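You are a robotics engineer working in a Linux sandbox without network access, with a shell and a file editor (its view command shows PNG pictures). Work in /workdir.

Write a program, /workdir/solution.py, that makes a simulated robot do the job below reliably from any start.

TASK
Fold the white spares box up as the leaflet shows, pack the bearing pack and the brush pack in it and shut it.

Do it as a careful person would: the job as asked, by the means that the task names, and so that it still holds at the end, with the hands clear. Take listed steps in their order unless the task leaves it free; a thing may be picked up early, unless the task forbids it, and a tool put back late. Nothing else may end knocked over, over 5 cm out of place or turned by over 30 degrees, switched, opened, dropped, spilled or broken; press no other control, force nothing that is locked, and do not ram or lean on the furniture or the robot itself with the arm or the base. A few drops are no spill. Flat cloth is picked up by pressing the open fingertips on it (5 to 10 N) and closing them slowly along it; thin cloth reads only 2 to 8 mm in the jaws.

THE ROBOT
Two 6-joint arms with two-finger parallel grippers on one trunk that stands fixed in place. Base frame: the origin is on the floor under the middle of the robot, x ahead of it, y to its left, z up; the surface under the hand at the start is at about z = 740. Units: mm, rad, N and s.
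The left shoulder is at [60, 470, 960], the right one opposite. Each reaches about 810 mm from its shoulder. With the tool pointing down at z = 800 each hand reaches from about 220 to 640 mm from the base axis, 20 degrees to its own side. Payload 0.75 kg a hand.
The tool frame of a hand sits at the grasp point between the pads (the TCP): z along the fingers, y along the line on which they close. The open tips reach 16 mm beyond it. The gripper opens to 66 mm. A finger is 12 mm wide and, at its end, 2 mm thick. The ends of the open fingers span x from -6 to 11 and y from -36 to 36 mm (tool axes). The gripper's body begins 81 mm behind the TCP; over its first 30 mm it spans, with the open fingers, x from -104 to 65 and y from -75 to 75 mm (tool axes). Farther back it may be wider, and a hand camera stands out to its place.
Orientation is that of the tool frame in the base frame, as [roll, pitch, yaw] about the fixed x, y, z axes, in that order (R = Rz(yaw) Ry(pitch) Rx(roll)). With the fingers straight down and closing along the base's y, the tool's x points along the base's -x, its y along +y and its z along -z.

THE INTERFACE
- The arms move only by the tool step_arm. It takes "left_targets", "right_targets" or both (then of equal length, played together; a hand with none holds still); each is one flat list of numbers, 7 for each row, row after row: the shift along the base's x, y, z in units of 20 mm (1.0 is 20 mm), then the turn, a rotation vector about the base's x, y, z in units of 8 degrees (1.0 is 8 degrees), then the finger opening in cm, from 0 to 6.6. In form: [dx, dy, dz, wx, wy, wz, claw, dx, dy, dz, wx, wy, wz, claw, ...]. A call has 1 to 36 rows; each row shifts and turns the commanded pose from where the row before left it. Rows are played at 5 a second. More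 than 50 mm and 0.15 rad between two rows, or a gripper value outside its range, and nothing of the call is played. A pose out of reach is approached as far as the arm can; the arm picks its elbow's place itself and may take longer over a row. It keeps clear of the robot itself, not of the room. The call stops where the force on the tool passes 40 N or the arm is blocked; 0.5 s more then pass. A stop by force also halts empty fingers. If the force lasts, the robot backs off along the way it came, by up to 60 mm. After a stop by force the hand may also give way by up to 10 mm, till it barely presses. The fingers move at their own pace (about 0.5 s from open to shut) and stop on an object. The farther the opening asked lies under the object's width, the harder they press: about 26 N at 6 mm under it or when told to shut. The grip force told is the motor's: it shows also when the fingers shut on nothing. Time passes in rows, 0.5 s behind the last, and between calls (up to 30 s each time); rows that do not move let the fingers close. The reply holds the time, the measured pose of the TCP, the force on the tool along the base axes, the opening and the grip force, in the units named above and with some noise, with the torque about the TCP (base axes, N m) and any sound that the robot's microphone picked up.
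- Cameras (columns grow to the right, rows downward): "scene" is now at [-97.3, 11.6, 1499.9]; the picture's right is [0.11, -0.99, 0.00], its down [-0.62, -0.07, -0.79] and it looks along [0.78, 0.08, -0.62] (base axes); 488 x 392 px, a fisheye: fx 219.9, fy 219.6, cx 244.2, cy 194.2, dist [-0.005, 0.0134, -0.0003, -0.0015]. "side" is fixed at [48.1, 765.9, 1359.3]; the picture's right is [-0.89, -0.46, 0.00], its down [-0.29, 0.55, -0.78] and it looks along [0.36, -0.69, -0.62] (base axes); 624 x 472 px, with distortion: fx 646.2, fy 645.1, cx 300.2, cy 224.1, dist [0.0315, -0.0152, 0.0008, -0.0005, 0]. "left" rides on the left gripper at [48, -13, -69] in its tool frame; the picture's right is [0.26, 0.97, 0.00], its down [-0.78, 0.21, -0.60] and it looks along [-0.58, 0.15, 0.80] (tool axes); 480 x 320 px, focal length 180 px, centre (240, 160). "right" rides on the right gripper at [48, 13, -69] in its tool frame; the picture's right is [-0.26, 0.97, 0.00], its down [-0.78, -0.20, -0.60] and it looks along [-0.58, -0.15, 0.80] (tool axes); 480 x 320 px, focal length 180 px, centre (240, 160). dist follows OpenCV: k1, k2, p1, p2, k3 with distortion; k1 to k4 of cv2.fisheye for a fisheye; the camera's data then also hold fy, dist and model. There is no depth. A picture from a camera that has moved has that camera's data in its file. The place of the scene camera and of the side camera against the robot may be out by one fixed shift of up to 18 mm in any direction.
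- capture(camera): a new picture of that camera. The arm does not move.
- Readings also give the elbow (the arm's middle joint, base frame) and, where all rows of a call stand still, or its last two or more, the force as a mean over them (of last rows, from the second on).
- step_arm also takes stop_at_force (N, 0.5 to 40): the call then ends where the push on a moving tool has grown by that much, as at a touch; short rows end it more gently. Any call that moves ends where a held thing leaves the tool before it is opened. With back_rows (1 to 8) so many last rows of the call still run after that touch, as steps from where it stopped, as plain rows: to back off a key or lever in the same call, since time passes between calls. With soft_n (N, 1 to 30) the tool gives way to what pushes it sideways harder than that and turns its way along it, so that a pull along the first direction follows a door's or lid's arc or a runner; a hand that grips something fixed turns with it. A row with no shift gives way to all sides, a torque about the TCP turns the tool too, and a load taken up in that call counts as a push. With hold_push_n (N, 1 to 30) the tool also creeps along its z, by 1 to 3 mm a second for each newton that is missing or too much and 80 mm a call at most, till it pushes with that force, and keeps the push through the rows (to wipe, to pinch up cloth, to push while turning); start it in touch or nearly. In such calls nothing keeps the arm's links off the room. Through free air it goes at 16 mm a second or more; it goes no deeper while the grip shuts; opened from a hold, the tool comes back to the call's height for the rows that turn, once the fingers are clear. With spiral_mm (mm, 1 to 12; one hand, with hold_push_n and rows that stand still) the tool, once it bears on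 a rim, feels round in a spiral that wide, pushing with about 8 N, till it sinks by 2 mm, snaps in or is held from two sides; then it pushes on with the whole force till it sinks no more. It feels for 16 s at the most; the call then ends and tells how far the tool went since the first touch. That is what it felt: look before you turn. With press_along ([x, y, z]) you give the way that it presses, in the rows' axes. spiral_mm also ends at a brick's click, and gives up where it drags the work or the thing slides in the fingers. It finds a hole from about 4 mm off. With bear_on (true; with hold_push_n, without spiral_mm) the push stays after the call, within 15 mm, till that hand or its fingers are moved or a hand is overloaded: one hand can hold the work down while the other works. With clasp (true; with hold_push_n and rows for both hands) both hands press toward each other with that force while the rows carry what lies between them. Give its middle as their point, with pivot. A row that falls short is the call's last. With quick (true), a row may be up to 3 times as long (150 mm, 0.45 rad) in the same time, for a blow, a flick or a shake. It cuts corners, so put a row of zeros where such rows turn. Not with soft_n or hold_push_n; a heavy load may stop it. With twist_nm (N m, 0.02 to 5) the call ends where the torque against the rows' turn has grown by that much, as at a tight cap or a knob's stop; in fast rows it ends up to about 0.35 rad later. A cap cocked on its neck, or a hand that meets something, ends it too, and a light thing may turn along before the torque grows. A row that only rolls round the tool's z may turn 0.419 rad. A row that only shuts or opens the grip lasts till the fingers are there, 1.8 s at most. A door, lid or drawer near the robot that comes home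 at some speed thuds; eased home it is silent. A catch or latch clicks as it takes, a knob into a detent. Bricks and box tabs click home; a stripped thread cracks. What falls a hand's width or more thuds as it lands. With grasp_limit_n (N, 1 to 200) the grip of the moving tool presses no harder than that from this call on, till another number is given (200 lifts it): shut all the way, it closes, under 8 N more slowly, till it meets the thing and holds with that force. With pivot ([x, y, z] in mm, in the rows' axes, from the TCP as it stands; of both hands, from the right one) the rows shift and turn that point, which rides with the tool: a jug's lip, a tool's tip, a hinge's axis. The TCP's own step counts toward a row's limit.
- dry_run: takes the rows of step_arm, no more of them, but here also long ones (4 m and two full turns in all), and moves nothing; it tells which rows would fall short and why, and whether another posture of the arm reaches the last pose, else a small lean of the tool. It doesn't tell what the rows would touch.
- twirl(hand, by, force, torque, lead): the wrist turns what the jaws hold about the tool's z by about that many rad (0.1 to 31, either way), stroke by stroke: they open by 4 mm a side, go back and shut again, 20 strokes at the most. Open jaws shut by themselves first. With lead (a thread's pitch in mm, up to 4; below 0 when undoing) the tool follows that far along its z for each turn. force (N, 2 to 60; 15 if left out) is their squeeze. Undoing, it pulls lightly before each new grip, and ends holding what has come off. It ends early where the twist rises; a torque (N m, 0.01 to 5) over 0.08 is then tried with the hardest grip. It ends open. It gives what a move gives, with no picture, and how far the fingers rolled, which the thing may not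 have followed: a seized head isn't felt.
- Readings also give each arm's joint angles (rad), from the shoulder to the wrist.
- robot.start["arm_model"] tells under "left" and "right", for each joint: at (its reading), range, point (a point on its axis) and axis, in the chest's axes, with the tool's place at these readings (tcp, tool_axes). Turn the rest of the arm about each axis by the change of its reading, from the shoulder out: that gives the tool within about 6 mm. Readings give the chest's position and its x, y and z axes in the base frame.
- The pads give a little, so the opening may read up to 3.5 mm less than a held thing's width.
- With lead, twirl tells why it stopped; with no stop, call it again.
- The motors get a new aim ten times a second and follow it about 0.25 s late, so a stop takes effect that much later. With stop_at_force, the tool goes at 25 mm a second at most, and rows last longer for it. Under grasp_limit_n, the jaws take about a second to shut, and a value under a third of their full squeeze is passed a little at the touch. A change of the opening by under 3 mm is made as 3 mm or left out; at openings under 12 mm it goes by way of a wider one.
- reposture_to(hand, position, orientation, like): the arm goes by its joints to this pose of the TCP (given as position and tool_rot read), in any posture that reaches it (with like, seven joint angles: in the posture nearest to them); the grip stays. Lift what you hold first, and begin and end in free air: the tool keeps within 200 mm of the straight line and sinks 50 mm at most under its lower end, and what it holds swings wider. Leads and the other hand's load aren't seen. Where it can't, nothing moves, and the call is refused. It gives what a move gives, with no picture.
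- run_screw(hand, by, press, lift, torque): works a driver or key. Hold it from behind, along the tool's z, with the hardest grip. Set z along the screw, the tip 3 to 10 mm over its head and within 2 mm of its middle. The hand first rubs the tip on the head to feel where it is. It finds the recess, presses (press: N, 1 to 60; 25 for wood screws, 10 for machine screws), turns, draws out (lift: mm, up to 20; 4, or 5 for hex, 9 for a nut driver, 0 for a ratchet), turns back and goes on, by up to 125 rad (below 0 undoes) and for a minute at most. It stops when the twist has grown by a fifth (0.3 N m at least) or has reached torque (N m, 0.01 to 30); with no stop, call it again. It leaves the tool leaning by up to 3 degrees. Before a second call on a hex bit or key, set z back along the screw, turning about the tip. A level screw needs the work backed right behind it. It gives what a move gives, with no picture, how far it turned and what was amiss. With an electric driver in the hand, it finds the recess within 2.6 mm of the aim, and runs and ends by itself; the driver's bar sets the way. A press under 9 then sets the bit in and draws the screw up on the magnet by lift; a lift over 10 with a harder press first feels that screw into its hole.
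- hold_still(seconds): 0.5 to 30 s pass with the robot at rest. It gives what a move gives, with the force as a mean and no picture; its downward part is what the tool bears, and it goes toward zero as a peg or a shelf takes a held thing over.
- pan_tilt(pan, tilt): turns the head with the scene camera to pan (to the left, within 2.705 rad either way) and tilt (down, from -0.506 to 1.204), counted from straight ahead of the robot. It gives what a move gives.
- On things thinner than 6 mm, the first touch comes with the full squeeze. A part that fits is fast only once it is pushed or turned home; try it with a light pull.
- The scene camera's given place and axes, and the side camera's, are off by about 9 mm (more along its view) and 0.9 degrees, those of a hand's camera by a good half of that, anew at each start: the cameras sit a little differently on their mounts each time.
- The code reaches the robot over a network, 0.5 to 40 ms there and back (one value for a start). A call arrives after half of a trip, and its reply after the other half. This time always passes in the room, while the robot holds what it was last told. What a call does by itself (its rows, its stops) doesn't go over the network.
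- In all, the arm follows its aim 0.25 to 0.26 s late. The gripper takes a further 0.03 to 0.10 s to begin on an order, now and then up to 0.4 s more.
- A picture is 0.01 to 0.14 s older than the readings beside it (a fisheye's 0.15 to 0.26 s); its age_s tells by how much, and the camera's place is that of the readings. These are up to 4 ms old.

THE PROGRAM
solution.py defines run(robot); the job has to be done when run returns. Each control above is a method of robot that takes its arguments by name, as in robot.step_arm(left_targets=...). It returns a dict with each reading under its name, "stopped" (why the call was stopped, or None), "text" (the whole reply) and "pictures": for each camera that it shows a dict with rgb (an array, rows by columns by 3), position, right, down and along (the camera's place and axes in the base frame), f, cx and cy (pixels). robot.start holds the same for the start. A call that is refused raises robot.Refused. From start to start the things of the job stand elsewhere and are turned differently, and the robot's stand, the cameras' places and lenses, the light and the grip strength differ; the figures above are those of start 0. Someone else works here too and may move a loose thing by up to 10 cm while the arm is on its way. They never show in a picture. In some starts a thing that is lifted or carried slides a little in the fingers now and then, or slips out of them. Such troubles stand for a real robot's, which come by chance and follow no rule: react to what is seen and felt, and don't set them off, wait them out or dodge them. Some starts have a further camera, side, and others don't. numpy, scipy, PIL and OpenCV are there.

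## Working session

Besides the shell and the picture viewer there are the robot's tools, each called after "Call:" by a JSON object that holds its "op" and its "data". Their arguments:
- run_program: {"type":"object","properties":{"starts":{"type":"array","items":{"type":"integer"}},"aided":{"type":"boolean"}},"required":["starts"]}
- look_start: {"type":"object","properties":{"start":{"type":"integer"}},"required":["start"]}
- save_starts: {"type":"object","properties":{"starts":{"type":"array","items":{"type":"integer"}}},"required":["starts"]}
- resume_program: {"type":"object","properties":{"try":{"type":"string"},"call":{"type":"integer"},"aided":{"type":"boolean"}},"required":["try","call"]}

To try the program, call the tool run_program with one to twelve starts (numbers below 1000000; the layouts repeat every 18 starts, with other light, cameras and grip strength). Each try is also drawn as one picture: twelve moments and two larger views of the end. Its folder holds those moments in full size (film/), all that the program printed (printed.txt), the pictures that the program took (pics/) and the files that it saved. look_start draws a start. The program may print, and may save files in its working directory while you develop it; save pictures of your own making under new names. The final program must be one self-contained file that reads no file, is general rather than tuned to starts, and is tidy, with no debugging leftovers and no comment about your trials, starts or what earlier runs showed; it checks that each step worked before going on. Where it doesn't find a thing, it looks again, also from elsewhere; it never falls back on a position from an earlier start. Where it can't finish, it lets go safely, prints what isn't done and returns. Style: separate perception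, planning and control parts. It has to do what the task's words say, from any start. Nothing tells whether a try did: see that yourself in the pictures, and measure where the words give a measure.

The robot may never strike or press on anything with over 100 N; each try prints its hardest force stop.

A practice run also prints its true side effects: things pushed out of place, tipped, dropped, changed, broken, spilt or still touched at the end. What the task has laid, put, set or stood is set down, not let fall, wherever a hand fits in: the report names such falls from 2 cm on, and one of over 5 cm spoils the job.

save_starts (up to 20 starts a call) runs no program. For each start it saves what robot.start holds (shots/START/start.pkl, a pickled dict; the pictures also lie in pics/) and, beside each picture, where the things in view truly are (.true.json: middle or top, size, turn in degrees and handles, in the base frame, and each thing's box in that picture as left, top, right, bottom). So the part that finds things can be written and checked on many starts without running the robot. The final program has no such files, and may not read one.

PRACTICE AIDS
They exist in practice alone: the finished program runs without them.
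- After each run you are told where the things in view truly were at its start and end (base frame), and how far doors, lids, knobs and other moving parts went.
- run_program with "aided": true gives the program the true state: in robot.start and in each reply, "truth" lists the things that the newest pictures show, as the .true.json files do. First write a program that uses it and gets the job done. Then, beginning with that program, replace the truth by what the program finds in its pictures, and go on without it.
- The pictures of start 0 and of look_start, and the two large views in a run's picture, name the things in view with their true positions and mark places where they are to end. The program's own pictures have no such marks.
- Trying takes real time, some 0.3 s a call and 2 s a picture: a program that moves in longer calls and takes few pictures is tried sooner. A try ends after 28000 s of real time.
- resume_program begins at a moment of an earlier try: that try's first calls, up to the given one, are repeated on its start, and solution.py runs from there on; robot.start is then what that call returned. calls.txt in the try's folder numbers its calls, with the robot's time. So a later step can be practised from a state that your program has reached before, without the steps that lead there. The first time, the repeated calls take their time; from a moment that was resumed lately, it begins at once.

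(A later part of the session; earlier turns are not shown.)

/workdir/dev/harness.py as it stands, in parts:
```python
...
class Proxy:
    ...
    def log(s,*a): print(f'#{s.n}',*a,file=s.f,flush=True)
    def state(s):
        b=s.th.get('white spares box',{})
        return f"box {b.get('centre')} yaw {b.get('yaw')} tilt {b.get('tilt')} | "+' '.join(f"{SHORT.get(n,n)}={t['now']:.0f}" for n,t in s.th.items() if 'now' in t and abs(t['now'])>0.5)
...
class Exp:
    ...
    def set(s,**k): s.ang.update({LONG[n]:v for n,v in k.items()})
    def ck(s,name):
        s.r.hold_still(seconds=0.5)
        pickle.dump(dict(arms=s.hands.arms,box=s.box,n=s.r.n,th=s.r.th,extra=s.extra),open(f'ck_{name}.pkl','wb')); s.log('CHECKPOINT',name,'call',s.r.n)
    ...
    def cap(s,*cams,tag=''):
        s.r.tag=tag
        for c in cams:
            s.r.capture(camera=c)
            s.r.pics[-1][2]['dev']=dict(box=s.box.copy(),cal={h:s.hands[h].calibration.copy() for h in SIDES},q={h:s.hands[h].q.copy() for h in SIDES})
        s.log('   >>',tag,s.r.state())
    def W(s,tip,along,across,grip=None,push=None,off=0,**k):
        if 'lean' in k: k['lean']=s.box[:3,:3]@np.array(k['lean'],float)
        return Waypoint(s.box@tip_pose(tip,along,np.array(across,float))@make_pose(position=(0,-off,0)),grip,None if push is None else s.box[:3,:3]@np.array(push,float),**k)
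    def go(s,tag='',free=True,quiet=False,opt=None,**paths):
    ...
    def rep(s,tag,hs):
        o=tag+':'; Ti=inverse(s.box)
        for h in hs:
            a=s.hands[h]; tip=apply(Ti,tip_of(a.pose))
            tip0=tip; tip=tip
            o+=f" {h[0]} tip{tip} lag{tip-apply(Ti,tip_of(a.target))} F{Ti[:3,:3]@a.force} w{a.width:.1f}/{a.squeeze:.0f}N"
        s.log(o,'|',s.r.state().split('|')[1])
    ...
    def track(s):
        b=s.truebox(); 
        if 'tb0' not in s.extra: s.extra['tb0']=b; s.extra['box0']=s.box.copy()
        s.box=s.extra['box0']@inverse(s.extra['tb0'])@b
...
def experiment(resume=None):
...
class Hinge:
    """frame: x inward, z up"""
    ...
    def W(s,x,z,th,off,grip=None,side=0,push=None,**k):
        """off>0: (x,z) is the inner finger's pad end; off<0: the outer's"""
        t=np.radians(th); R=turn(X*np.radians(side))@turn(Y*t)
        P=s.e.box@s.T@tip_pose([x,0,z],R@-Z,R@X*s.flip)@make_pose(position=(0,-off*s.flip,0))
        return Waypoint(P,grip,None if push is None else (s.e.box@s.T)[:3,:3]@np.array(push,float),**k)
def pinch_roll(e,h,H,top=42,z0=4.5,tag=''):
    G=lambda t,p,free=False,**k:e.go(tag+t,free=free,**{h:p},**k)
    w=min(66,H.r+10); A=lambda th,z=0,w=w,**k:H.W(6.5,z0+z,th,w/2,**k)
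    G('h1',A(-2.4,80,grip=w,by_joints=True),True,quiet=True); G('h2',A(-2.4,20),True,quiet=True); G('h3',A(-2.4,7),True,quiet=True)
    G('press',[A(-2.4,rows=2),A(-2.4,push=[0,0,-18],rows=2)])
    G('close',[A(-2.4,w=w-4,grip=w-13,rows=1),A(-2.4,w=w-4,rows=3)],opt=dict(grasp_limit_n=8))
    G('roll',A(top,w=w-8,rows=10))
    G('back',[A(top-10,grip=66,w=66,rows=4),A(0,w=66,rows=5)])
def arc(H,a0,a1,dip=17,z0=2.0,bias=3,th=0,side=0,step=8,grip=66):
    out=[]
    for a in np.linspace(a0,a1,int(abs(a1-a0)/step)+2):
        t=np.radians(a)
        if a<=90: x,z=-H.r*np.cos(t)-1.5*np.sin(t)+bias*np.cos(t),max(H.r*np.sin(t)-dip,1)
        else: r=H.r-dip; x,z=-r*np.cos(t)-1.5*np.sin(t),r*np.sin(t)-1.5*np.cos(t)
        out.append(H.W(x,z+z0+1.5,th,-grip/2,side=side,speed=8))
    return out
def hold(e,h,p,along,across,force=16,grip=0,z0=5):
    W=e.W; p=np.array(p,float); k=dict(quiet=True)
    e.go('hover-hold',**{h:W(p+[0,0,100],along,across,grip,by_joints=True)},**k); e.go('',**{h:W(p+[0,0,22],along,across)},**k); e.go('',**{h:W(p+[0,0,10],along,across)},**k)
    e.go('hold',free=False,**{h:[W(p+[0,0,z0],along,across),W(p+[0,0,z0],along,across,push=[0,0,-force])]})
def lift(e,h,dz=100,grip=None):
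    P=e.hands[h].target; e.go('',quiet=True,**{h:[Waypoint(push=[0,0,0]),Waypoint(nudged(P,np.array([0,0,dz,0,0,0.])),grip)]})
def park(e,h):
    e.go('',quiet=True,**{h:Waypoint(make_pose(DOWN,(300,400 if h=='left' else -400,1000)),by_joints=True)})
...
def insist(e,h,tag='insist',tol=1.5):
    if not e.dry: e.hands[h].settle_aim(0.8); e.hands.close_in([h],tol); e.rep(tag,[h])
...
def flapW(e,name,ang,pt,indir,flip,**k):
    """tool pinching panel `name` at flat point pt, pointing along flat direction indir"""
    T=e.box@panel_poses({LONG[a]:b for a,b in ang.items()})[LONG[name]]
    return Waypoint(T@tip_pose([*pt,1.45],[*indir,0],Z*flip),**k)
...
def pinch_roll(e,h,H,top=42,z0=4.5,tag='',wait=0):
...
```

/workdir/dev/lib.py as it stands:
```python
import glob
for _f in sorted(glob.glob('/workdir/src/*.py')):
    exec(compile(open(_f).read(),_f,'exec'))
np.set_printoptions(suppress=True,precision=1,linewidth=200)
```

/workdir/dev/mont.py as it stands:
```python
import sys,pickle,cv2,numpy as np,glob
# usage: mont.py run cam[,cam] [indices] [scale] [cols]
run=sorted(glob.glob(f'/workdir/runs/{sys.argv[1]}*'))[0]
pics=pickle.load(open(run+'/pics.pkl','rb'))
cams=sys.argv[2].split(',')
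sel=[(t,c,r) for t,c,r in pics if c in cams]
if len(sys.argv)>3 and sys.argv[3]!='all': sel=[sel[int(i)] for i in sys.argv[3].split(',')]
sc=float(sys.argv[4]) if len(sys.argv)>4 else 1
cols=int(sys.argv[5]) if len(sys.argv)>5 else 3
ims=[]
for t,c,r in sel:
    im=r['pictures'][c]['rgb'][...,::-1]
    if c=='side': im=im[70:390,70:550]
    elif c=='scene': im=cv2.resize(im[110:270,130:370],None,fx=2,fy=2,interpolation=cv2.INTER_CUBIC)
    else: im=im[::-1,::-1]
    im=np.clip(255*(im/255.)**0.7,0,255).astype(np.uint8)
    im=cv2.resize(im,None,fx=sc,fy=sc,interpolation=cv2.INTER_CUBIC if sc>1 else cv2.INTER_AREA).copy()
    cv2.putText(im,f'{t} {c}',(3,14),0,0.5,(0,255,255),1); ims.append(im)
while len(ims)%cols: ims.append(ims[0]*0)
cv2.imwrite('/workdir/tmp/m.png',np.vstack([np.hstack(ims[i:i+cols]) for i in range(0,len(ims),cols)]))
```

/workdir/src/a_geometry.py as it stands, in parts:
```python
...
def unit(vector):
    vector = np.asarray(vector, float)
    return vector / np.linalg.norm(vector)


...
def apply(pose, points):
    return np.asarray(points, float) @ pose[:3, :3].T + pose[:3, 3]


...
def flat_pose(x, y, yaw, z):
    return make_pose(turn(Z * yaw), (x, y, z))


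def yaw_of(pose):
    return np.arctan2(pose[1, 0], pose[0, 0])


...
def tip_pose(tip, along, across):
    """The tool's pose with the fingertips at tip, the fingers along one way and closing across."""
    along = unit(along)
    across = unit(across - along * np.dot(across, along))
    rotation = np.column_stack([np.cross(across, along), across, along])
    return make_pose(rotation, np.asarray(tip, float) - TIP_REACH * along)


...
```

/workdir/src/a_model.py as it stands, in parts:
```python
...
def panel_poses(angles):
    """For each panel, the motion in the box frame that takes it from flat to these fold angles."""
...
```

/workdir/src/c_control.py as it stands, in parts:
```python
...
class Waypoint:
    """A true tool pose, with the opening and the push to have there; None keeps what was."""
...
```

```bash
cd /workdir && cat runs/029_start7/log.txt | cut -c1-260; python3 dev/mont.py 029 side,left,right all 0.8 3
```

```text
#230 open: r tip[  1.6 -72.2  31.9] lag[ 1.6 -0.7  5.9] F[-6.2 -8.2  6.4] w21.0/4N |  LF=90 LB=84 I=113 L=90 T=42 F=90 RF=90 RB=89 R=87 RW=1
#231 shift: r tip[ 37.5 -67.1  24.3] lag[-4.5  4.4  4.3] F[-9.  -6.3  1.4] w23.5/1N |  LF=90 LB=84 I=118 L=89 T=42 F=90 RF=90 RB=89 R=87 RW=1
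#232 shut: r tip[ 37.1 -73.9  20.5] lag[-4.9  4.1  0.5] F[2.1 6.7 0.9] w10.9/6N |  LF=90 LB=84 I=122 L=90 T=54 F=90 RF=90 RB=89 R=88 RW=1
#235 h: l tip[-110.1   60.3  129.8] lag[-0.1  0.3 -0.2] F[-0.5  0.9 -3.7] w0.0/25N |  LF=90 LB=72 I=120 L=90 T=59 F=90 RF=90 RB=89 R=88 RW=1
#235    CLEAR h hands=11
#236 h: l tip[-77.2 -73.4 118.2] lag[0.1 2.6 0.5] F[-3.   7.7 -0.3] w0.0/25N |  LF=90 LB=72 I=120 L=90 T=59 F=90 RF=90 RB=89 R=88 RW=1
#236    CLEAR h hands=18
#237 h: l tip[-63.3 -76.9  82.3] lag[-0.8 -0.9  1.7] F[-3.5  8.4  0.5] w0.0/25N |  LF=90 LB=72 I=120 L=90 T=60 F=90 RF=90 RB=89 R=88 RW=1
#238 h: l tip[-57.7 -77.9  70.8] lag[ 0.3 -1.9  1.4] F[-4.4  7.9  0.2] w0.0/25N |  LF=90 LB=72 I=120 L=90 T=60 F=90 RF=90 RB=89 R=88 RW=1
#239 CHECKPOINT top call 239
#240 press6: l tip[-55.2 -79.7  64.2] lag[-0.6 -3.7  3.1] F[-5.3  6.8 12.3] w0.0/25N |  LF=90 LB=72 I=119 L=90 T=60 F=90 B=-1 RF=90 RB=89 R=88 RW=1
#241 press12: l tip[-54.7 -80.6  64. ] lag[-0.5 -4.6  3.9] F[-3.2  1.4 21.1] w0.0/26N |  LF=90 LB=72 I=119 L=90 T=61 F=90 B=-2 RF=90 RB=89 R=88 RW=1
#242 press18: l tip[-54.6 -80.6  63.8] lag[-0.8 -4.6  4.6] F[-4.6  3.1 24.8] w0.0/25N |  LF=90 LB=72 I=118 L=90 T=61 F=90 B=-1 RF=90 RB=89 R=88 RW=1
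#243 press25: l tip[-54.4 -80.5  62.4] lag[-1.  -4.5  4.3] F[-5.8  7.9 30.1] w0.0/26N |  LF=90 LB=72 I=107 L=90 T=73 F=90 B=-1 RF=90 RB=89 R=88 RW=1
#244    !! heard: click, click
#244 tighten: r tip[ 45.2 -81.4  21.7] lag[ 3.2 -3.4  1.7] F[ 4.2  3.  -0.3] w8.7/11N |  LF=90 LB=72 I=100 L=90 T=80 F=90 B=-1 RF=90 RB=89 R=89 RW=1
#246    >> k box [418.0, 28.0, 744.0] yaw 1.0 tilt 1 | LF=90 LB=72 I=100 L=90 T=80 F=90 B=-1 RF=90 RB=89 R=89 RW=1
#247 rel: r tip[ 44.7 -81.1  22.5] lag[ 2.7 -3.1  2.5] F[ 3.5  3.3 -1.4] w29.7/0N |  LF=90 LB=72 I=92 L=90 T=88 F=90 RF=90 RB=89 R=89 RW=1
#247    CLEAR un hands=11
#248 un: l tip[-76.4 -73.2 112.7] lag[ 0.9  2.8 -5. ] F[-0.6  0.4 -2.3] w0.0/25N |  LF=90 LB=72 I=91 L=90 T=88 F=90 RF=90 RB=89 R=89 RW=1
#248    CLEAR  hands=11
#252    >> end box [409.0, 37.0, 741.0] yaw -1.0 tilt 0 | LF=90 LB=72 I=91 L=90 T=88 F=90 RF=90 RB=89 R=89 RW=1
#253 CHECKPOINT rolled call 253
```

View /workdir/tmp/m.png

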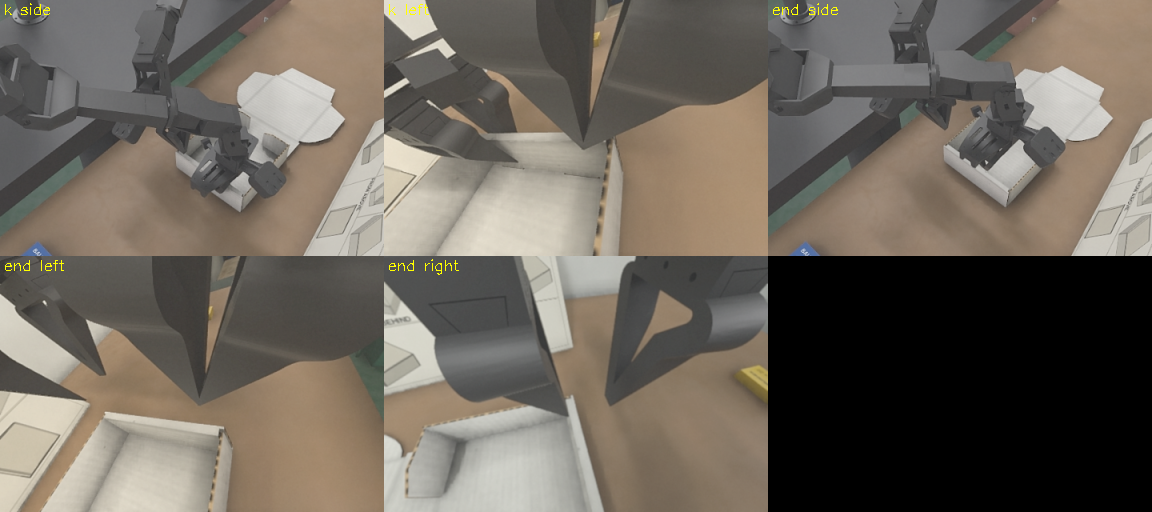

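```bash
cd /workdir && cat dev/clear.py dev/dry.py && cat >> dev/harness.py <<'EOF'
def carry2(e,h,x,y,yaw,at=(0,-78.2),z=30,along=(0,0,-1),across=(0,1,0)):
    al=unit(along); p=np.array([*at,z]); S=lambda s,**k:e.W(p-al*s,al,across,**k); g=lambda t,p,**k:e.go(t,**{h:p},**k)
    g('h',S(80,by_joints=True,grip=45),quiet=True); g('h',S(0),quiet=True)
    g('grip',[S(0,grip=0),S(0,rows=3)],opt=dict(grasp_limit_n=200),free=False)
    e.box=flat_pose(x,y,np.radians(yaw),e.box[2,3])
    g('carry',S(0,speed=10),free=False); g('open',S(0,grip=45,rows=3)); lift(e,h,80)
    e.track(); e.log(e.box[:3,3],np.degrees(yaw_of(e.box)),e.r.state())
def over2(e,h,H,name,top=165,th=0,side=0,a0=20,wait=8):
    G=lambda t,p,**k:e.go(t,**{h:p},**k); k=dict(th=th,side=side)
    G('h1',H.W(-H.r-8,90,th,-33,66,side=side,by_joints=True),quiet=True); G('h2',H.W(-H.r-8,10,th,-33,side=side),quiet=True)
    G('over',arc(H,a0,90,**k),free=False); G('over',arc(H,90,140,**k),free=False); G('over',arc(H,140,top,**k),free=False); insist(e,h); e.r.hold_still(seconds=wait)
    G('rel',arc(H,top,80,bias=-6,**k),free=False); lift(e,h,80); e.set(**{name:90})
EOF
cat > solution.py <<'EOF'
import sys; sys.path.insert(0,'/workdir/dev')
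from harness import *
@experiment(('029','rolled'))
def run(e):
    e.track(); park(e,'left')
    carry2(e,'right',400,-160,0); e.ck('moved')
    K=Hinge(e,'K',0,1)
    pinch_roll(e,'left',K,top=42); lift(e,'left',80); e.set(K=20); e.track()
    hold(e,'right',(0,160,0),[0,0.6,-1],[1,0,0])
    over2(e,'left',Hinge(e,'K',0,1),'K',th=-10); e.cap('side',tag='K'); e.ck('K')
    for n,sg in (('LW',1),('RW',-1)):
        H=Hinge(e,n,10*sg,sg)
        pinch_roll(e,'left',H,top=42); lift(e,'left',80); e.set(**{n:20})
        over2(e,'left',H,n,top=155,side=-10*sg)
    e.cap('side',tag='W'); lift(e,'right'); e.ck('wings')
EOF
python3 dev/dry.py
```

```text
from lib import *
SHORT={'left side':'L','right side':'R','left front ear':'LF','right front ear':'RF','left back ear':'LB','right back ear':'RB','front wall':'F','wall top':'T','inner wall':'I','back wall':'B','lid':'D','left lid wing':'LW','right lid wing':'RW','lid flap':'K'}
LONG={v:k for k,v in SHORT.items()}
def body(a,q,g):
    P=true_tool_pose(a.side,q,a.calibration); B=hand_blocks(a.side,g); pts=apply(P,block_points(B))
    _,_,j=arm_chain(a.side,q+a.calibration[:6]); fore=j[2]+np.linspace(0,1,10)[:,None]*(j[3]-j[2])
    return P,B,pts,fore,np.linalg.norm(j[3]-j[0])
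def clearance(hands,paths,box,ang):
    steps={h:hands.steps(hands[h],p) for h,p in paths.items()}; n=max(map(len,steps.values())); out={}
    def m(k,v): out[k]=min(out.get(k,1e9),v)
    poses=panel_poses(ang)
    for i in range(n):
        S={}
        for h in SIDES:
            a=hands[h]; q,g=steps[h][min(i,len(steps[h])-1)][:2] if h in steps else (a.goal,a.grip); S[h]=body(a,q,g)
            if h in steps:
                P,B,pts,fore,far=S[h]; m('reach',605.9-far); m('limit',100*min((q-JOINT_LOW).min(),(JOINT_HIGH-q).min())); m('sing',100*abs(q[4]))
                st=np.array([[[-300,-700,780],[190,700,830]]],float); m('stand',min(outside_blocks(st,pts).min(),outside_blocks(st,fore).min()-30))
                big=pts[:27*5]; m('table',big[:,2].min()-740)
                for k,p in PANELS.items():
                    l=apply(inverse(box@poses[k]),big); m('body-'+SHORT.get(k,k),np.hypot(np.maximum(outside_outline(p.outline,l),0),np.maximum(abs(l[:,2]-1.45)-1.45,0)).min())
        for h,o in (SIDES,SIDES[::-1]):
            m('hands',outside_blocks(S[o][1],apply(inverse(S[o][0]),S[h][2])).min()); m('hands',outside_blocks(S[o][1],apply(inverse(S[o][0]),S[h][3])).min()-30)
    lim={'reach':12,'limit':10,'sing':15}
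    return ' '.join(f'{k}={v:.0f}' for k,v in out.items() if v<lim.get(k,18))
class Fake:
    Refused=Exception
    def __init__(s): s.start={}
    def __getattr__(s,n): return lambda **k:{'text':'','stopped':None,'pictures':{}}
import sys; sys.path[:0]=['/workdir/dev','/workdir']
import solution, clear
solution.run(clear.Fake())
   CLEAR  hands=-11
[ 400.  -160.   739.5] 0.0 box [409.0, 37.0, 741.0] yaw -1.0 tilt 0 | LF=90 LB=72 I=91 L=90 T=88 F=90 RF=90 RB=89 R=89 RW=1
   CLEAR roll limit=6
   CLEAR hold body-L=17 body-R=18
   CLEAR over hands=14
   CLEAR over hands=2
   CLEAR rel hands=2
   CLEAR h3 hands=6
   CLEAR press hands=1
   CLEAR close hands=-1
   CLEAR roll hands=-19
   CLEAR back hands=-20
   CLEAR  hands=1
   CLEAR over hands=14
   CLEAR rel hands=14
   CLEAR h1 reach=7
   CLEAR h2 reach=9 limit=8
   CLEAR h3 limit=6 hands=6
   CLEAR press limit=5 hands=1
   CLEAR close limit=6 hands=-1
   CLEAR roll body-K=17 hands=-21
   CLEAR back limit=8 hands=-19
   CLEAR  reach=10 limit=8 hands=0
   CLEAR over hands=14
   CLEAR rel hands=14
   CLEAR  body-L=17 body-R=18 hands=10
```

```bash
cd /workdir && cat > solution.py <<'EOF'
import sys; sys.path.insert(0,'/workdir/dev')
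from harness import *
@experiment(('029','rolled'))
def run(e):
    e.track(); lift(e,'left',40); e.go('',left=e.W([-110,100,160],unit([0.4,0,-1]),[1,0,0])); park(e,'left')
    carry2(e,'right',385,-130,0); park(e,'right'); e.ck('moved')
    HH={'K':Hinge(e,'K',0,1),'LW':Hinge(e,'LW',10,1),'RW':Hinge(e,'RW',-10,-1)}
    for n in HH:
        pinch_roll(e,'left',HH[n],top=42); lift(e,'left',80); e.set(**{n:20})
    e.track(); park(e,'left'); hold(e,'right',(0,150,0),[0,0.6,-1],[1,0,0]); e.ck('rolled3')
    over2(e,'left',HH['K'],'K',th=-20); e.cap('side',tag='K'); e.ck('K')
    for n,sg in (('LW',1),('RW',-1)):
        over2(e,'left',HH[n],n,top=155,side=-15*sg)
    e.cap('side',tag='W'); park(e,'left'); lift(e,'right'); e.ck('wings')
EOF
python3 dev/dry.py
```

```text
   CLEAR  hands=17
[ 385.  -130.   739.5] 0.0 box [409.0, 37.0, 741.0] yaw -1.0 tilt 0 | LF=90 LB=72 I=91 L=90 T=88 F=90 RF=90 RB=89 R=89 RW=1
   CLEAR h3 stand=16
   CLEAR press stand=15
   CLEAR close stand=17
   CLEAR back stand=15
   CLEAR  stand=15
   CLEAR hold body-L=15 body-LB=17 body-R=15 body-RB=18
   CLEAR h2 limit=1
   CLEAR over limit=3
   CLEAR  body-L=15 body-LB=17 body-R=15 body-RB=18
```

```bash
cd /workdir && sed -i "s/top=155,side=-15\*sg/top=155,side=-8*sg/; s/385,-130,0/392,-130,0/" solution.py && python3 dev/dry.py
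```

```text
   CLEAR  hands=17
[ 392.  -130.   739.5] 0.0 box [409.0, 37.0, 741.0] yaw -1.0 tilt 0 | LF=90 LB=72 I=91 L=90 T=88 F=90 RF=90 RB=89 R=89 RW=1
   CLEAR hold body-L=15 body-LB=17 body-R=15 body-RB=18
   CLEAR h2 limit=2
   CLEAR over limit=3
   CLEAR over hands=12
   CLEAR rel hands=12
   CLEAR over hands=12
   CLEAR rel hands=12
   CLEAR  body-L=15 body-LB=17 body-R=15 body-RB=18
```

```bash
cd /workdir && sed -i "s/top=155,side=-8\*sg/top=155,side=-15*sg/" solution.py && sed -i "s/m('limit',100\*min((q-JOINT_LOW).min(),(JOINT_HIGH-q).min()))/mg=np.minimum(q-JOINT_LOW,JOINT_HIGH-q); m('limit%d'%(mg.argmin()+1),100*mg.min())/; s/lim={'reach':12,'limit':10,'sing':15}/lim={'reach':12,'sing':15,**{'limit%d'%i:10 for i in range(1,7)}}/" dev/clear.py && python3 dev/dry.py; sed -i "s/'RW':Hinge(e,'RW',-10,-1)/'RW':Hinge(e,'RW',-10,1)/" solution.py; python3 dev/dry.py
```

```text
   CLEAR  hands=17
[ 392.  -130.   739.5] 0.0 box [409.0, 37.0, 741.0] yaw -1.0 tilt 0 | LF=90 LB=72 I=91 L=90 T=88 F=90 RF=90 RB=89 R=89 RW=1
   CLEAR hold body-L=15 body-LB=17 body-R=15 body-RB=18
   CLEAR h2 limit6=2
   CLEAR over limit6=3
   CLEAR  body-L=15 body-LB=17 body-R=15 body-RB=18
   CLEAR  hands=17
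[ 392.  -130.   739.5] 0.0 box [409.0, 37.0, 741.0] yaw -1.0 tilt 0 | LF=90 LB=72 I=91 L=90 T=88 F=90 RF=90 RB=89 R=89 RW=1
FAILURE the left hand can't get to [470. 110. 772.]
```

```bash
cd /workdir && sed -i "s/'RW':Hinge(e,'RW',-10,1)/'RW':Hinge(e,'RW',-10,-1)/; s/392,-130,0/385,-130,-8/" solution.py; python3 dev/dry.py;  sed -i "s/385,-130,-8/405,-130,8/" solution.py; python3 dev/dry.py
```

```text
   CLEAR  hands=17
[ 385.  -130.   739.5] -8.0 box [409.0, 37.0, 741.0] yaw -1.0 tilt 0 | LF=90 LB=72 I=91 L=90 T=88 F=90 RF=90 RB=89 R=89 RW=1
   CLEAR h1 reach=2 limit2=6
   CLEAR h2 reach=4 limit2=3
   CLEAR h3 reach=7 limit2=1
   CLEAR press reach=7 limit2=0
   CLEAR close reach=9 limit2=2
   CLEAR back reach=11 limit2=4
   CLEAR  reach=6 limit2=4
   CLEAR  reach=11
   CLEAR hold body-L=15 body-LB=17 body-R=15 body-RB=18
   CLEAR h1 limit6=3
FAILURE the left hand can't reach [430. 187. 776.]
   CLEAR  hands=17
[ 405.  -130.   739.5] 8.0 box [409.0, 37.0, 741.0] yaw -1.0 tilt 0 | LF=90 LB=72 I=91 L=90 T=88 F=90 RF=90 RB=89 R=89 RW=1
   CLEAR h3 stand=7
   CLEAR press stand=-0
   CLEAR close stand=2
   CLEAR roll stand=11
   CLEAR back stand=4
   CLEAR  stand=4
   CLEAR hold body-L=15 body-LB=17 body-R=15 body-RB=18
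   CLEAR h2 stand=-0
   CLEAR over stand=6
   CLEAR  body-L=15 body-LB=17 body-R=15 body-RB=18
```

```bash
cd /workdir && sed -i "s/405,-130,8/392,-130,0/; s/HH\['K'\],'K',th=-20/Hinge(e,'K',0,-1),'K',th=-20/" solution.py; python3 dev/dry.py
```

```text
   CLEAR  hands=17
[ 392.  -130.   739.5] 0.0 box [409.0, 37.0, 741.0] yaw -1.0 tilt 0 | LF=90 LB=72 I=91 L=90 T=88 F=90 RF=90 RB=89 R=89 RW=1
   CLEAR hold body-L=15 body-LB=17 body-R=15 body-RB=18
   CLEAR  body-L=15 body-LB=17 body-R=15 body-RB=18
```

Call:
{"op": "resume_program", "data": {"try": "runs/029_start7", "call": 253, "aided": true}}

```text
start 7: the program ran to its end; ended at 671 s after 76 calls; force stops 0; side effects: none; picture: runs/030_start7/film.png
truly, at the start (base frame, mm): white spares box middle [476.0, 82.0, 741.0], turned 12.0 degrees; bearing pack middle [326.0, -228.0, 748.0], turned 3.0 degrees; white spares box inside top [475.0, 83.0, 743.0], turned 12.0 degrees; brush pack middle [459.0, -205.0, 748.0], turned 6.0 degrees; white spares box left front ear middle [392.0, -46.0, 741.0], turned to -0.0 degrees (shut 90.0, open 0.0); white spares box left back ear middle [346.0, 164.0, 741.0], turned to 0.0 degrees (shut 90.0, open 0.0); white spares box inner wall middle [512.0, -85.0, 741.0], turned to -0.0 degrees (shut 90.0, open 0.0); white spares box left side middle [369.0, 59.0, 741.0], turned to -0.0 degrees (shut 90.0, open 0.0); white spares box wall top middle [506.0, -55.0, 741.0], turned to -0.0 degrees (shut 90.0, open 0.0); white spares box front wall middle [499.0, -25.0, 741.0], turned to -0.0 degrees (shut 90.0, open 0.0); white spares box left lid wing middle [334.0, 273.0, 741.0], turned to 0.0 degrees (shut 90.0, open 0.0); white spares box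 back wall middle [453.0, 189.0, 741.0], turned to -0.0 degrees (shut 90.0, open 0.0); white spares box lid middle [430.0, 290.0, 741.0], turned to 0.0 degrees (shut 90.0, open 0.0); white spares box right front ear middle [605.0, 0.0, 741.0], turned to -0.0 degrees (shut 90.0, open 0.0); white spares box right back ear middle [559.0, 210.0, 741.0], turned to 0.0 degrees (shut 90.0, open 0.0); white spares box right side middle [582.0, 105.0, 741.0], turned to -0.0 degrees (shut 90.0, open 0.0)
truly, at the end (base frame, mm): white spares box middle [392.0, -130.0, 742.0], turned 2.0 degrees; bearing pack middle [311.0, -375.0, 748.0], turned 0.0 degrees; white spares box inside top [392.0, -128.0, 743.0], turned 2.0 degrees; brush pack middle [452.0, -373.0, 748.0], turned 0.0 degrees; white spares box left back ear middle [335.0, -44.0, 769.0], turned to 72.3 degrees (shut 90.0, open 0.0); white spares box right back ear middle [442.0, -49.0, 770.0], turned to 89.0 degrees (shut 90.0, open 0.0); white spares box back wall middle [388.0, -21.0, 742.0], turned to -0.0 degrees (shut 90.0, open 0.0); white spares box lid middle [385.0, 83.0, 741.0], turned to 0.0 degrees (shut 90.0, open 0.0); white spares box right lid wing middle [459.0, 89.0, 763.0], turned to 96.3 degrees (shut 90.0, open 0.0); white spares box left lid wing middle [309.0, 84.0, 763.0], turned to 94.6 degrees (shut 90.0, open 0.0); white spares box lid flap middle [382.0, 156.0, 764.0], turned to 99.2 degrees (shut 90.0, open 0.0); white spares box right side middle [474.0, -127.0, 769.0], turned to 89.0 degrees (shut 90.0, open 0.0); white spares box left side middle [310.0, -132.0, 769.0], turned to 89.5 degrees (shut 90.0, open 0.0); white spares box wall top middle [394.0, -208.0, 797.0], turned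 to 86.4 degrees (shut 90.0, open 0.0); white spares box inner wall middle [394.0, -204.0, 770.0], turned to 92.8 degrees (shut 90.0, open 0.0); white spares box front wall middle [394.0, -212.0, 769.0], turned to 89.5 degrees (shut 90.0, open 0.0)
truly, parts that move: white spares box left front ear turns from 90 (shut) to 0 (open) degrees: -0 at the start, -0 to -0 on the way, -0 at the end; white spares box left back ear turns from 90 (shut) to 0 (open) degrees: 0 at the start, 0 to 84.2 on the way, 72.3 at the end; white spares box inner wall turns from 90 (shut) to 0 (open) degrees: -0 at the start, -0 to 121.8 on the way, 92.8 at the end; white spares box left side turns from 90 (shut) to 0 (open) degrees: -0 at the start, -0 to 89.8 on the way, 89.5 at the end; white spares box wall top turns from 90 (shut) to 0 (open) degrees: -0 at the start, -0 to 88.5 on the way, 86.4 at the end; white spares box front wall turns from 90 (shut) to 0 (open) degrees: -0 at the start, -0 to 90.5 on the way, 89.5 at the end; white spares box left lid wing turns from 90 (shut) to 0 (open) degrees: 0 at the start, 0 to 159.1 on the way, 94.6 at the end; white spares box back wall turns from 90 (shut) to 0 (open) degrees: -0 at the start, -1.5 to 0.2 on the way, -0 at the end
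```

```bash
cd /workdir && cat runs/030_start7/log.txt | sed -E 's/(LF|RF|L|R|F|T|I)=(8[89]|9[01]) //g' | cut -c1-220; python3 dev/mont.py 030 side all 0.8 2
```

```text
#253    CLEAR  hands=17
#255 : l tip[-109.8   97.3  159.8] lag[ 0.2 -2.7 -0.2] F[ 1.9 -4.9 -0.1] w0.0/25N |  LB=72 RB=89 RW=1
#259 grip: r tip[ -0.8 -76.9  29.7] lag[-0.8  1.3 -0.3] F[ 3.7  5.3 10.9] w8.4/33N |  LB=72 I=92 RB=89 RW=1
#260 carry: r tip[ -0.4 -77.1  30.7] lag[-0.4  1.1  0.7] F[ 4.8  3.7 -2.5] w8.4/33N |  LB=72 I=92 RB=89 RW=1
#261 open: r tip[ -1.2 -77.7  30.9] lag[-1.2  0.5  0.9] F[ 4.5  3.9 -2.8] w45.4/0N |  LB=72 I=93 T=87 RB=89 RW=1
#262 [ 391.9 -129.1  739.5] -0.03070584209256065 box [389.0, -131.0, 741.0] yaw 0.0 tilt 0 | LB=72 I=93 T=87 RB=89 RW=1
#264 CHECKPOINT moved call 264
#268 press: l tip[ -1.7 313.    2.8] lag[-1.7  0.5 -0.5] F[-2.5  1.5 22.1] w58.0/0N |  LB=72 I=93 T=87 RB=89 RW=1
#269 close: l tip[ -1.7 310.6   2.8] lag[-1.7  0.1 -0.6] F[-5.7  4.8 22.8] w53.2/9N |  LB=72 I=93 T=87 RB=89 RW=1
#270 roll: l tip[ -1.6 302.2  21.2] lag[-1.6  0.2 -0. ] F[-8.2  8.3 22.8] w48.7/5N |  LB=72 I=93 T=87 RB=89 K=51 RW=1
#271 back: l tip[ -0.7 316.7   4.1] lag[-0.7  0.2 -0.4] F[ 3.1 -3.5 11.3] w65.8/0N |  LB=72 I=93 T=87 RB=89 K=22 RW=1
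#276 press: l tip[-99.6 241.6   3. ] lag[-0.4  1.6 -0.3] F[-2.3  2.1 25.4] w56.6/0N |  LB=72 I=93 T=87 RB=89 K=22 RW=1
#277 close: l tip[-98.5 241.6   3.1] lag[-1.3  1.6 -0.3] F[-6.9  6.  24.8] w54.3/9N |  LB=72 I=93 T=87 RB=89 K=22 RW=1
#278 roll: l tip[-89.1 242.2  21.9] lag[-0.3  2.2  0.9] F[-8.9  9.7 23.9] w50.1/6N |  LB=72 I=93 T=87 LW=52 RB=89 K=22 RW=1
#279 back: l tip[-103.2  240.     4.7] lag[ 0.3 -0.   0.2] F[ 2.3 -3.4 12.1] w65.8/0N |  LB=72 I=93 T=87 LW=23 RB=89 K=22 RW=1
#284 press: l tip[ 99.1 241.8   2. ] lag[-0.1  1.8 -1.3] F[-0.   0.6 25.2] w57.1/0N |  LB=72 I=93 T=87 LW=23 RB=89 K=22 RW=1
#285 close: l tip[ 97.3 241.7   2.6] lag[ 0.   1.7 -0.8] F[ 3.4 -0.8 14.9] w52.9/8N |  LB=72 I=93 T=87 LW=23 RB=89 K=22 RW=1
#286 roll: l tip[ 88.4 242.   19.8] lag[-0.4  2.  -1.2] F[ 5.  -3.3  7.9] w42.3/0N |  LB=72 I=93 T=87 LW=23 RB=89 K=22 RW=19
#287 back: l tip[103.8 242.8   3.7] lag[ 0.3  2.8 -0.8] F[-7.4  6.4 22.5] w66.1/0N |  LB=72 I=93 T=87 LW=23 RB=89 K=22 RW=19
#292    CLEAR hold body-L=15 body-LB=17 body-R=15 body-RB=18
#293 hold: r tip[  0.7 151.5   4.4] lag[ 0.7  1.5 -0.6] F[ -8.8 -10.9  23. ] w0.0/26N |  LB=72 I=93 T=87 LW=23 RB=89 K=22 RW=19
#294 CHECKPOINT rolled3 call 294
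#297 over: l tip[  2.4 263.6  45.5] lag[ 2.4  3.1 -0.3] F[-4.4  7.2  1.8] w66.1/0N |  LB=72 I=93 T=87 LW=23 RB=89 K=88 RW=19
#298 over: l tip[  2.2 239.   36.8] lag[2.2 2.8 0.9] F[-4.8  5.5  2.7] w66.1/0N |  LB=72 I=93 T=87 LW=23 RB=89 K=137 RW=19
#299 over: l tip[  2.4 231.7  26.2] lag[2.4 2.2 2. ] F[-4.5  6.4  3.6] w66.1/0N |  LB=72 I=93 T=87 LW=23 RB=89 K=160 RW=19
#301 insist: l tip[ -0.2 228.4  24.9] lag[-0.2 -1.   0.7] F[-1.4  3.1  4.8] w65.8/0N |  LB=72 I=93 T=87 LW=23 RB=89 K=164 RW=19
#303 rel: l tip[ -3.4 268.4  43.6] lag[-3.4 -1.4 -1.5] F[ 4.6 -2.7 -2.8] w66.1/0N |  LB=72 I=93 T=86 LW=23 RB=89 K=99 RW=19
#305    >> K box [391.0, -131.0, 742.0] yaw 1.0 tilt 0 | LB=72 I=93 T=86 LW=23 RB=89 K=99 RW=19
#306 CHECKPOINT K call 306
#309 over: l tip[-50.6 238.3  33.7] lag[-5.1 -1.7 -0.3] F[-7.5  3.3  1.8] w66.1/0N |  LB=72 I=93 T=86 LW=82 RB=89 K=99 RW=19
#310 over: l tip[-24.9 238.1  25.6] lag[-3.3 -1.9  1.3] F[-6.5  3.6  6. ] w66.1/0N |  LB=72 I=93 T=86 LW=135 RB=89 K=99 RW=18
#311 over: l tip[-19.2 238.3  18.5] lag[-2.3 -1.7  0.7] F[-7.9  4.3  4.6] w66.1/0N |  LB=72 I=93 T=86 LW=154 RB=89 K=99 RW=18
#313 insist: l tip[-16.9 239.6  17. ] lag[ 0.1 -0.4 -0.7] F[ 2.3 -4.8  3. ] w66.1/0N |  LB=72 I=93 T=86 LW=159 RB=89 K=99 RW=18
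#315 rel: l tip[-51.7 242.8  32.3] lag[ 3.1  2.8 -1. ] F[ 3.6 -4.5 -2.7] w66.1/0N |  LB=72 I=93 T=86 LW=95 RB=89 K=99 RW=18
#319 over: l tip[ 53.5 242.5  38.8] lag[8.  2.5 4.8] F[ 9.3 -4.4  0.2] w66.1/0N |  LB=72 I=93 T=86 LW=95 RB=89 K=99 RW=79
#320 over: l tip[ 29.5 241.4  31.4] lag[7.9 1.4 7.2] F[ 7.7 -1.7  2.2] w66.1/0N |  LB=72 I=93 T=86 LW=95 RB=89 K=99 RW=120
#321 over: l tip[ 22.9 240.1  22.5] lag[5.9 0.1 4.7] F[2.6 0.1 7.6] w66.1/0N |  LB=72 I=93 T=86 LW=95 RB=89 K=99 RW=142
#322 insist: l tip[ 17.7 240.9  17.8] lag[0.7 0.9 0.1] F[ 4.  -1.3  2.4] w66.1/0N |  LB=72 I=93 T=86 LW=95 RB=89 K=99 RW=157
#324 rel: l tip[ 49.7 242.   28.7] lag[-5.   2.  -4.5] F[-4.7  4.4  1.3] w66.1/0N |  LB=72 I=93 T=86 LW=95 RB=89 K=99 RW=96
#326    >> W box [392.0, -129.0, 741.0] yaw 2.0 tilt 0 | LB=72 I=93 T=86 LW=95 RB=89 K=99 RW=96
#327    CLEAR  body-L=15 body-LB=17 body-R=15 body-RB=18
#329 CHECKPOINT wings call 329
```

```bash
cd /workdir && cat >> dev/harness.py <<'EOF'
def putpack(e,name,v,half):
    if not e.dry: e.r.capture(camera='scene'); e.r.pics.pop()
    t=e.r.th[name]; g=lambda t,p,**k:e.go(t,right=p,**k)
    def P(c,a,z,**k): a=np.radians(a); return Waypoint(tip_pose([c[0],c[1],740+z],[0,0,-1],np.array([-np.sin(a),np.cos(a),0])),**k)
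    c,a=t['centre'],t['yaw']; B=lambda z,**k:e.W([0,v,z],[0,0,-1],[0,1,0],**k)
    g('h',P(c,a,110,grip=66,by_joints=True),quiet=True); g('h',P(c,a,35),quiet=True); g('down',P(c,a,7))
    g('grip',[P(c,a,7,grip=0),P(c,a,7,rows=3)],free=False,opt=dict(grasp_limit_n=200)); g('up',P(c,a,95)); g('to',B(95),quiet=True); g('in',B(30)); g('put',B(9,speed=8),free=False)
    g('open',Waypoint(grip=2*half+7,rows=2),free=False); lift(e,'right',100)
def lidpt(B,D,s=138):
    return apply(panel_poses({'back wall':B,'lid':D})['lid'],[0,136.5+s,0])
def lidW(e,B,D,flip=1,s=138,gap=0,**k):
    b=np.radians(B+D); el=np.radians(np.interp(B+D,[33,90,130],[20,40,60])); n=np.array([0,np.sin(b),-np.cos(b)])
    al=-np.array([0,np.cos(el),np.sin(el)]); corner=6*np.sqrt(max(0,1-(al@n)**2))
    return e.W(lidpt(B,D,s)+n*(gap+corner),al,[flip,0,0],**k)
EOF
cat > solution.py <<'EOF'
import sys; sys.path.insert(0,'/workdir/dev')
from harness import *
@experiment(('030','wings'))
def run(e):
    e.track(); park(e,'right')
    putpack(e,'bearing pack',-19,24); putpack(e,'brush pack',37,21); e.cap('side','right',tag='packed')
    carry2(e,'right',392,10,0); e.ck('packed')
    L=lambda t,p,free=False,**k:e.go(t,free=free,left=p,**k); G=lambda t,p,free=False,**k:e.go(t,free=free,right=p,**k)
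    al=unit([0,1,-1]); p=np.array([0,-74,57.5+4.2]); R=lambda d,**k:e.W(p+d,al,[1,0,0],**k)
    G('h',R([0,-30,60],grip=0,by_joints=True),True); G('h',R([0,0,15]),True); G('h',R([0,0,5]),True); G('hold',R([0,0,0],push=[0,0,-8],rows=3))
    P=lambda B,up=0,**k:flapW(e,'K',{'B':B,'K':94},(0,290+22+up),(0,-1),1,**k)
    L('h',P(0,80,grip=36,by_joints=True),True); L('h',P(0),True); L('grip',[P(0,grip=0),P(0,rows=3)],opt=dict(grasp_limit_n=200))
    L('raise',[P(b) for b in np.linspace(0,45,10)[1:]]); e.set(B=45); e.r.hold_still(seconds=5); L('lower',P(33,speed=15)); L('open',P(31,grip=50,rows=3)); e.set(B=27); L('off',P(31,45),True); e.ck('raised')
    L('behind',e.W([0,310,190],[0,-1,-1.5],[-1,0,0],0,by_joints=True),True); L('behind',lidW(e,20,0,-1,s=190,gap=10,by_joints=True),True); L('under',lidW(e,20,0,-1,gap=10),True)
    for b0,b1 in ((25,55),(55,90)): e.set(B=b1); L('B',[lidW(e,b,8,-1,speed=15) for b in np.linspace(b0,b1,5)])
    e.ck('up')
    for d0,d1 in ((15,40),(45,60),(62,68),(70,74),(76,80)): e.set(D=d1); L('D',[lidW(e,90,d,-1,speed=10) for d in np.linspace(d0,d1,3)])
    e.cap('side','right',tag='in'); G('off',[R([0,0,0],push=[0,0,0]),R([0,-50,30])],True)
    L('shut',[lidW(e,90,85,-1,speed=6),lidW(e,90,90,-1,speed=6,push=[0,0,-8]),Waypoint(rows=3)]); e.r.hold_still(seconds=8); e.rep('held',['left'])
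    lift(e,'left',60); e.r.hold_still(seconds=5); e.cap('side','right',tag='end'); e.r.hold_still(seconds=20); e.cap('side',tag='end2')
EOF
python3 dev/dry.py
```

```text
[392.   10.  739.5] 0.0 box [392.0, -130.0, 742.0] yaw 2.0 tilt 0 | LF=90 LB=72 I=93 L=90 T=86 F=90 LW=95 RF=90 RB=89 R=89 K=99 RW=96
   CLEAR behind table=-4
   CLEAR under table=-21
   CLEAR B table=-11
   CLEAR D hands=17
   CLEAR off hands=17
held: l tip[  0.  -56.4  60.8] lag[0. 0. 0.] F[ 4.2 -2.7  0.6] w0.0/0N |  LF=90 LB=72 I=93 L=90 T=86 F=90 LW=95 RF=90 RB=89 R=89 K=99 RW=96
```

```bash
cd /workdir && sed -i "s/,-1,s=190/,1,s=190/; s/lidW(e,20,0,-1/lidW(e,20,0,1/; s/,8,-1,speed/,8,1,speed/; s/d,-1,speed/d,1,speed/; s/85,-1,/85,1,/; s/90,90,-1,/90,90,1,/; s/\[0,-1,-1.5\],\[-1,0,0\]/[0,-1,-1.5],[1,0,0]/" solution.py && python3 dev/dry.py
```

```text
[392.   10.  739.5] 0.0 box [392.0, -130.0, 742.0] yaw 2.0 tilt 0 | LF=90 LB=72 I=93 L=90 T=86 F=90 LW=95 RF=90 RB=89 R=89 K=99 RW=96
   CLEAR D hands=17
   CLEAR off hands=17
held: l tip[  0.  -56.4  60.8] lag[0. 0. 0.] F[ 4.2 -2.7  0.6] w0.0/0N |  LF=90 LB=72 I=93 L=90 T=86 F=90 LW=95 RF=90 RB=89 R=89 K=99 RW=96
```

Call:
{"op": "resume_program", "data": {"try": "runs/030_start7", "call": 329, "aided": true}}

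```text
start 7: the program ran to its end; ended at 803 s after 67 calls; force stops 0; side effects: none; picture: runs/031_start7/film.png
truly, at the start (base frame, mm): white spares box middle [476.0, 82.0, 741.0], turned 12.0 degrees; bearing pack middle [326.0, -228.0, 748.0], turned 3.0 degrees; white spares box inside top [475.0, 83.0, 743.0], turned 12.0 degrees; brush pack middle [459.0, -205.0, 748.0], turned 6.0 degrees; white spares box left front ear middle [392.0, -46.0, 741.0], turned to -0.0 degrees (shut 90.0, open 0.0); white spares box left back ear middle [346.0, 164.0, 741.0], turned to 0.0 degrees (shut 90.0, open 0.0); white spares box inner wall middle [512.0, -85.0, 741.0], turned to -0.0 degrees (shut 90.0, open 0.0); white spares box left side middle [369.0, 59.0, 741.0], turned to -0.0 degrees (shut 90.0, open 0.0); white spares box wall top middle [506.0, -55.0, 741.0], turned to -0.0 degrees (shut 90.0, open 0.0); white spares box front wall middle [499.0, -25.0, 741.0], turned to -0.0 degrees (shut 90.0, open 0.0); white spares box left lid wing middle [334.0, 273.0, 741.0], turned to 0.0 degrees (shut 90.0, open 0.0); white spares box back wall middle [453.0, 189.0, 741.0], turned to -0.0 degrees (shut 90.0, open 0.0); white spares box lid middle [430.0, 290.0, 741.0], turned to 0.0 degrees (shut 90.0, open 0.0); white spares box right front ear middle [605.0, 0.0, 741.0], turned to -0.0 degrees (shut 90.0, open 0.0); white spares box right back ear middle [559.0, 210.0, 741.0], turned to 0.0 degrees (shut 90.0, open 0.0); white spares box right side middle [582.0, 105.0, 741.0], turned to -0.0 degrees (shut 90.0, open 0.0)
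truly, at the end (base frame, mm): white spares box middle [389.0, -1.0, 741.0], turned 0.0 degrees; bearing pack middle [392.0, -20.0, 751.0], turned 1.0 degrees; white spares box inside top [389.0, 1.0, 743.0], turned 0.0 degrees; brush pack middle [391.0, 38.0, 751.0], turned 1.0 degrees; white spares box wall top middle [389.0, -80.0, 797.0], turned to 84.8 degrees (shut 90.0, open 0.0); white spares box front wall middle [389.0, -83.0, 769.0], turned to 89.5 degrees (shut 90.0, open 0.0); white spares box inner wall middle [389.0, -76.0, 770.0], turned to 94.4 degrees (shut 90.0, open 0.0); white spares box right side middle [471.0, -1.0, 769.0], turned to 89.0 degrees (shut 90.0, open 0.0); white spares box left side middle [307.0, -1.0, 769.0], turned to 89.0 degrees (shut 90.0, open 0.0); white spares box right back ear middle [442.0, 78.0, 769.0], turned to 88.9 degrees (shut 90.0, open 0.0); white spares box left back ear middle [335.0, 85.0, 769.0], turned to 73.4 degrees (shut 90.0, open 0.0); white spares box back wall middle [389.0, 108.0, 741.0], turned to 0.0 degrees (shut 90.0, open 0.0); white spares box right lid wing middle [464.0, 207.0, 783.0], turned to 96.2 degrees (shut 90.0, open 0.0); white spares box lid middle [389.0, 209.0, 761.0], turned to 15.1 degrees (shut 90.0, open 0.0); white spares box left lid wing middle [314.0, 207.0, 783.0], turned to 94.5 degrees (shut 90.0, open 0.0); white spares box lid flap middle [389.0, 274.0, 802.0], turned to 99.4 degrees (shut 90.0, open 0.0)
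truly, parts that move: white spares box left front ear turns from 90 (shut) to 0 (open) degrees: -0 at the start, -0 to 90.7 on the way, 90.5 at the end; white spares box left back ear turns from 90 (shut) to 0 (open) degrees: 0 at the start, 0 to 73.4 on the way, 73.4 at the end; white spares box inner wall turns from 90 (shut) to 0 (open) degrees: -0 at the start, -0 to 94.4 on the way, 94.4 at the end; white spares box left side turns from 90 (shut) to 0 (open) degrees: -0 at the start, -0 to 89.8 on the way, 89 at the end; white spares box wall top turns from 90 (shut) to 0 (open) degrees: -0 at the start, -0 to 88.5 on the way, 84.8 at the end; white spares box front wall turns from 90 (shut) to 0 (open) degrees: -0 at the start, -0 to 90.5 on the way, 89.5 at the end; white spares box left lid wing turns from 90 (shut) to 0 (open) degrees: 0 at the start, 0 to 159.1 on the way, 94.5 at the end; white spares box back wall turns from 90 (shut) to 0 (open) degrees: -0 at the start, -0.1 to 11.4 on the way, 0 at the end
```

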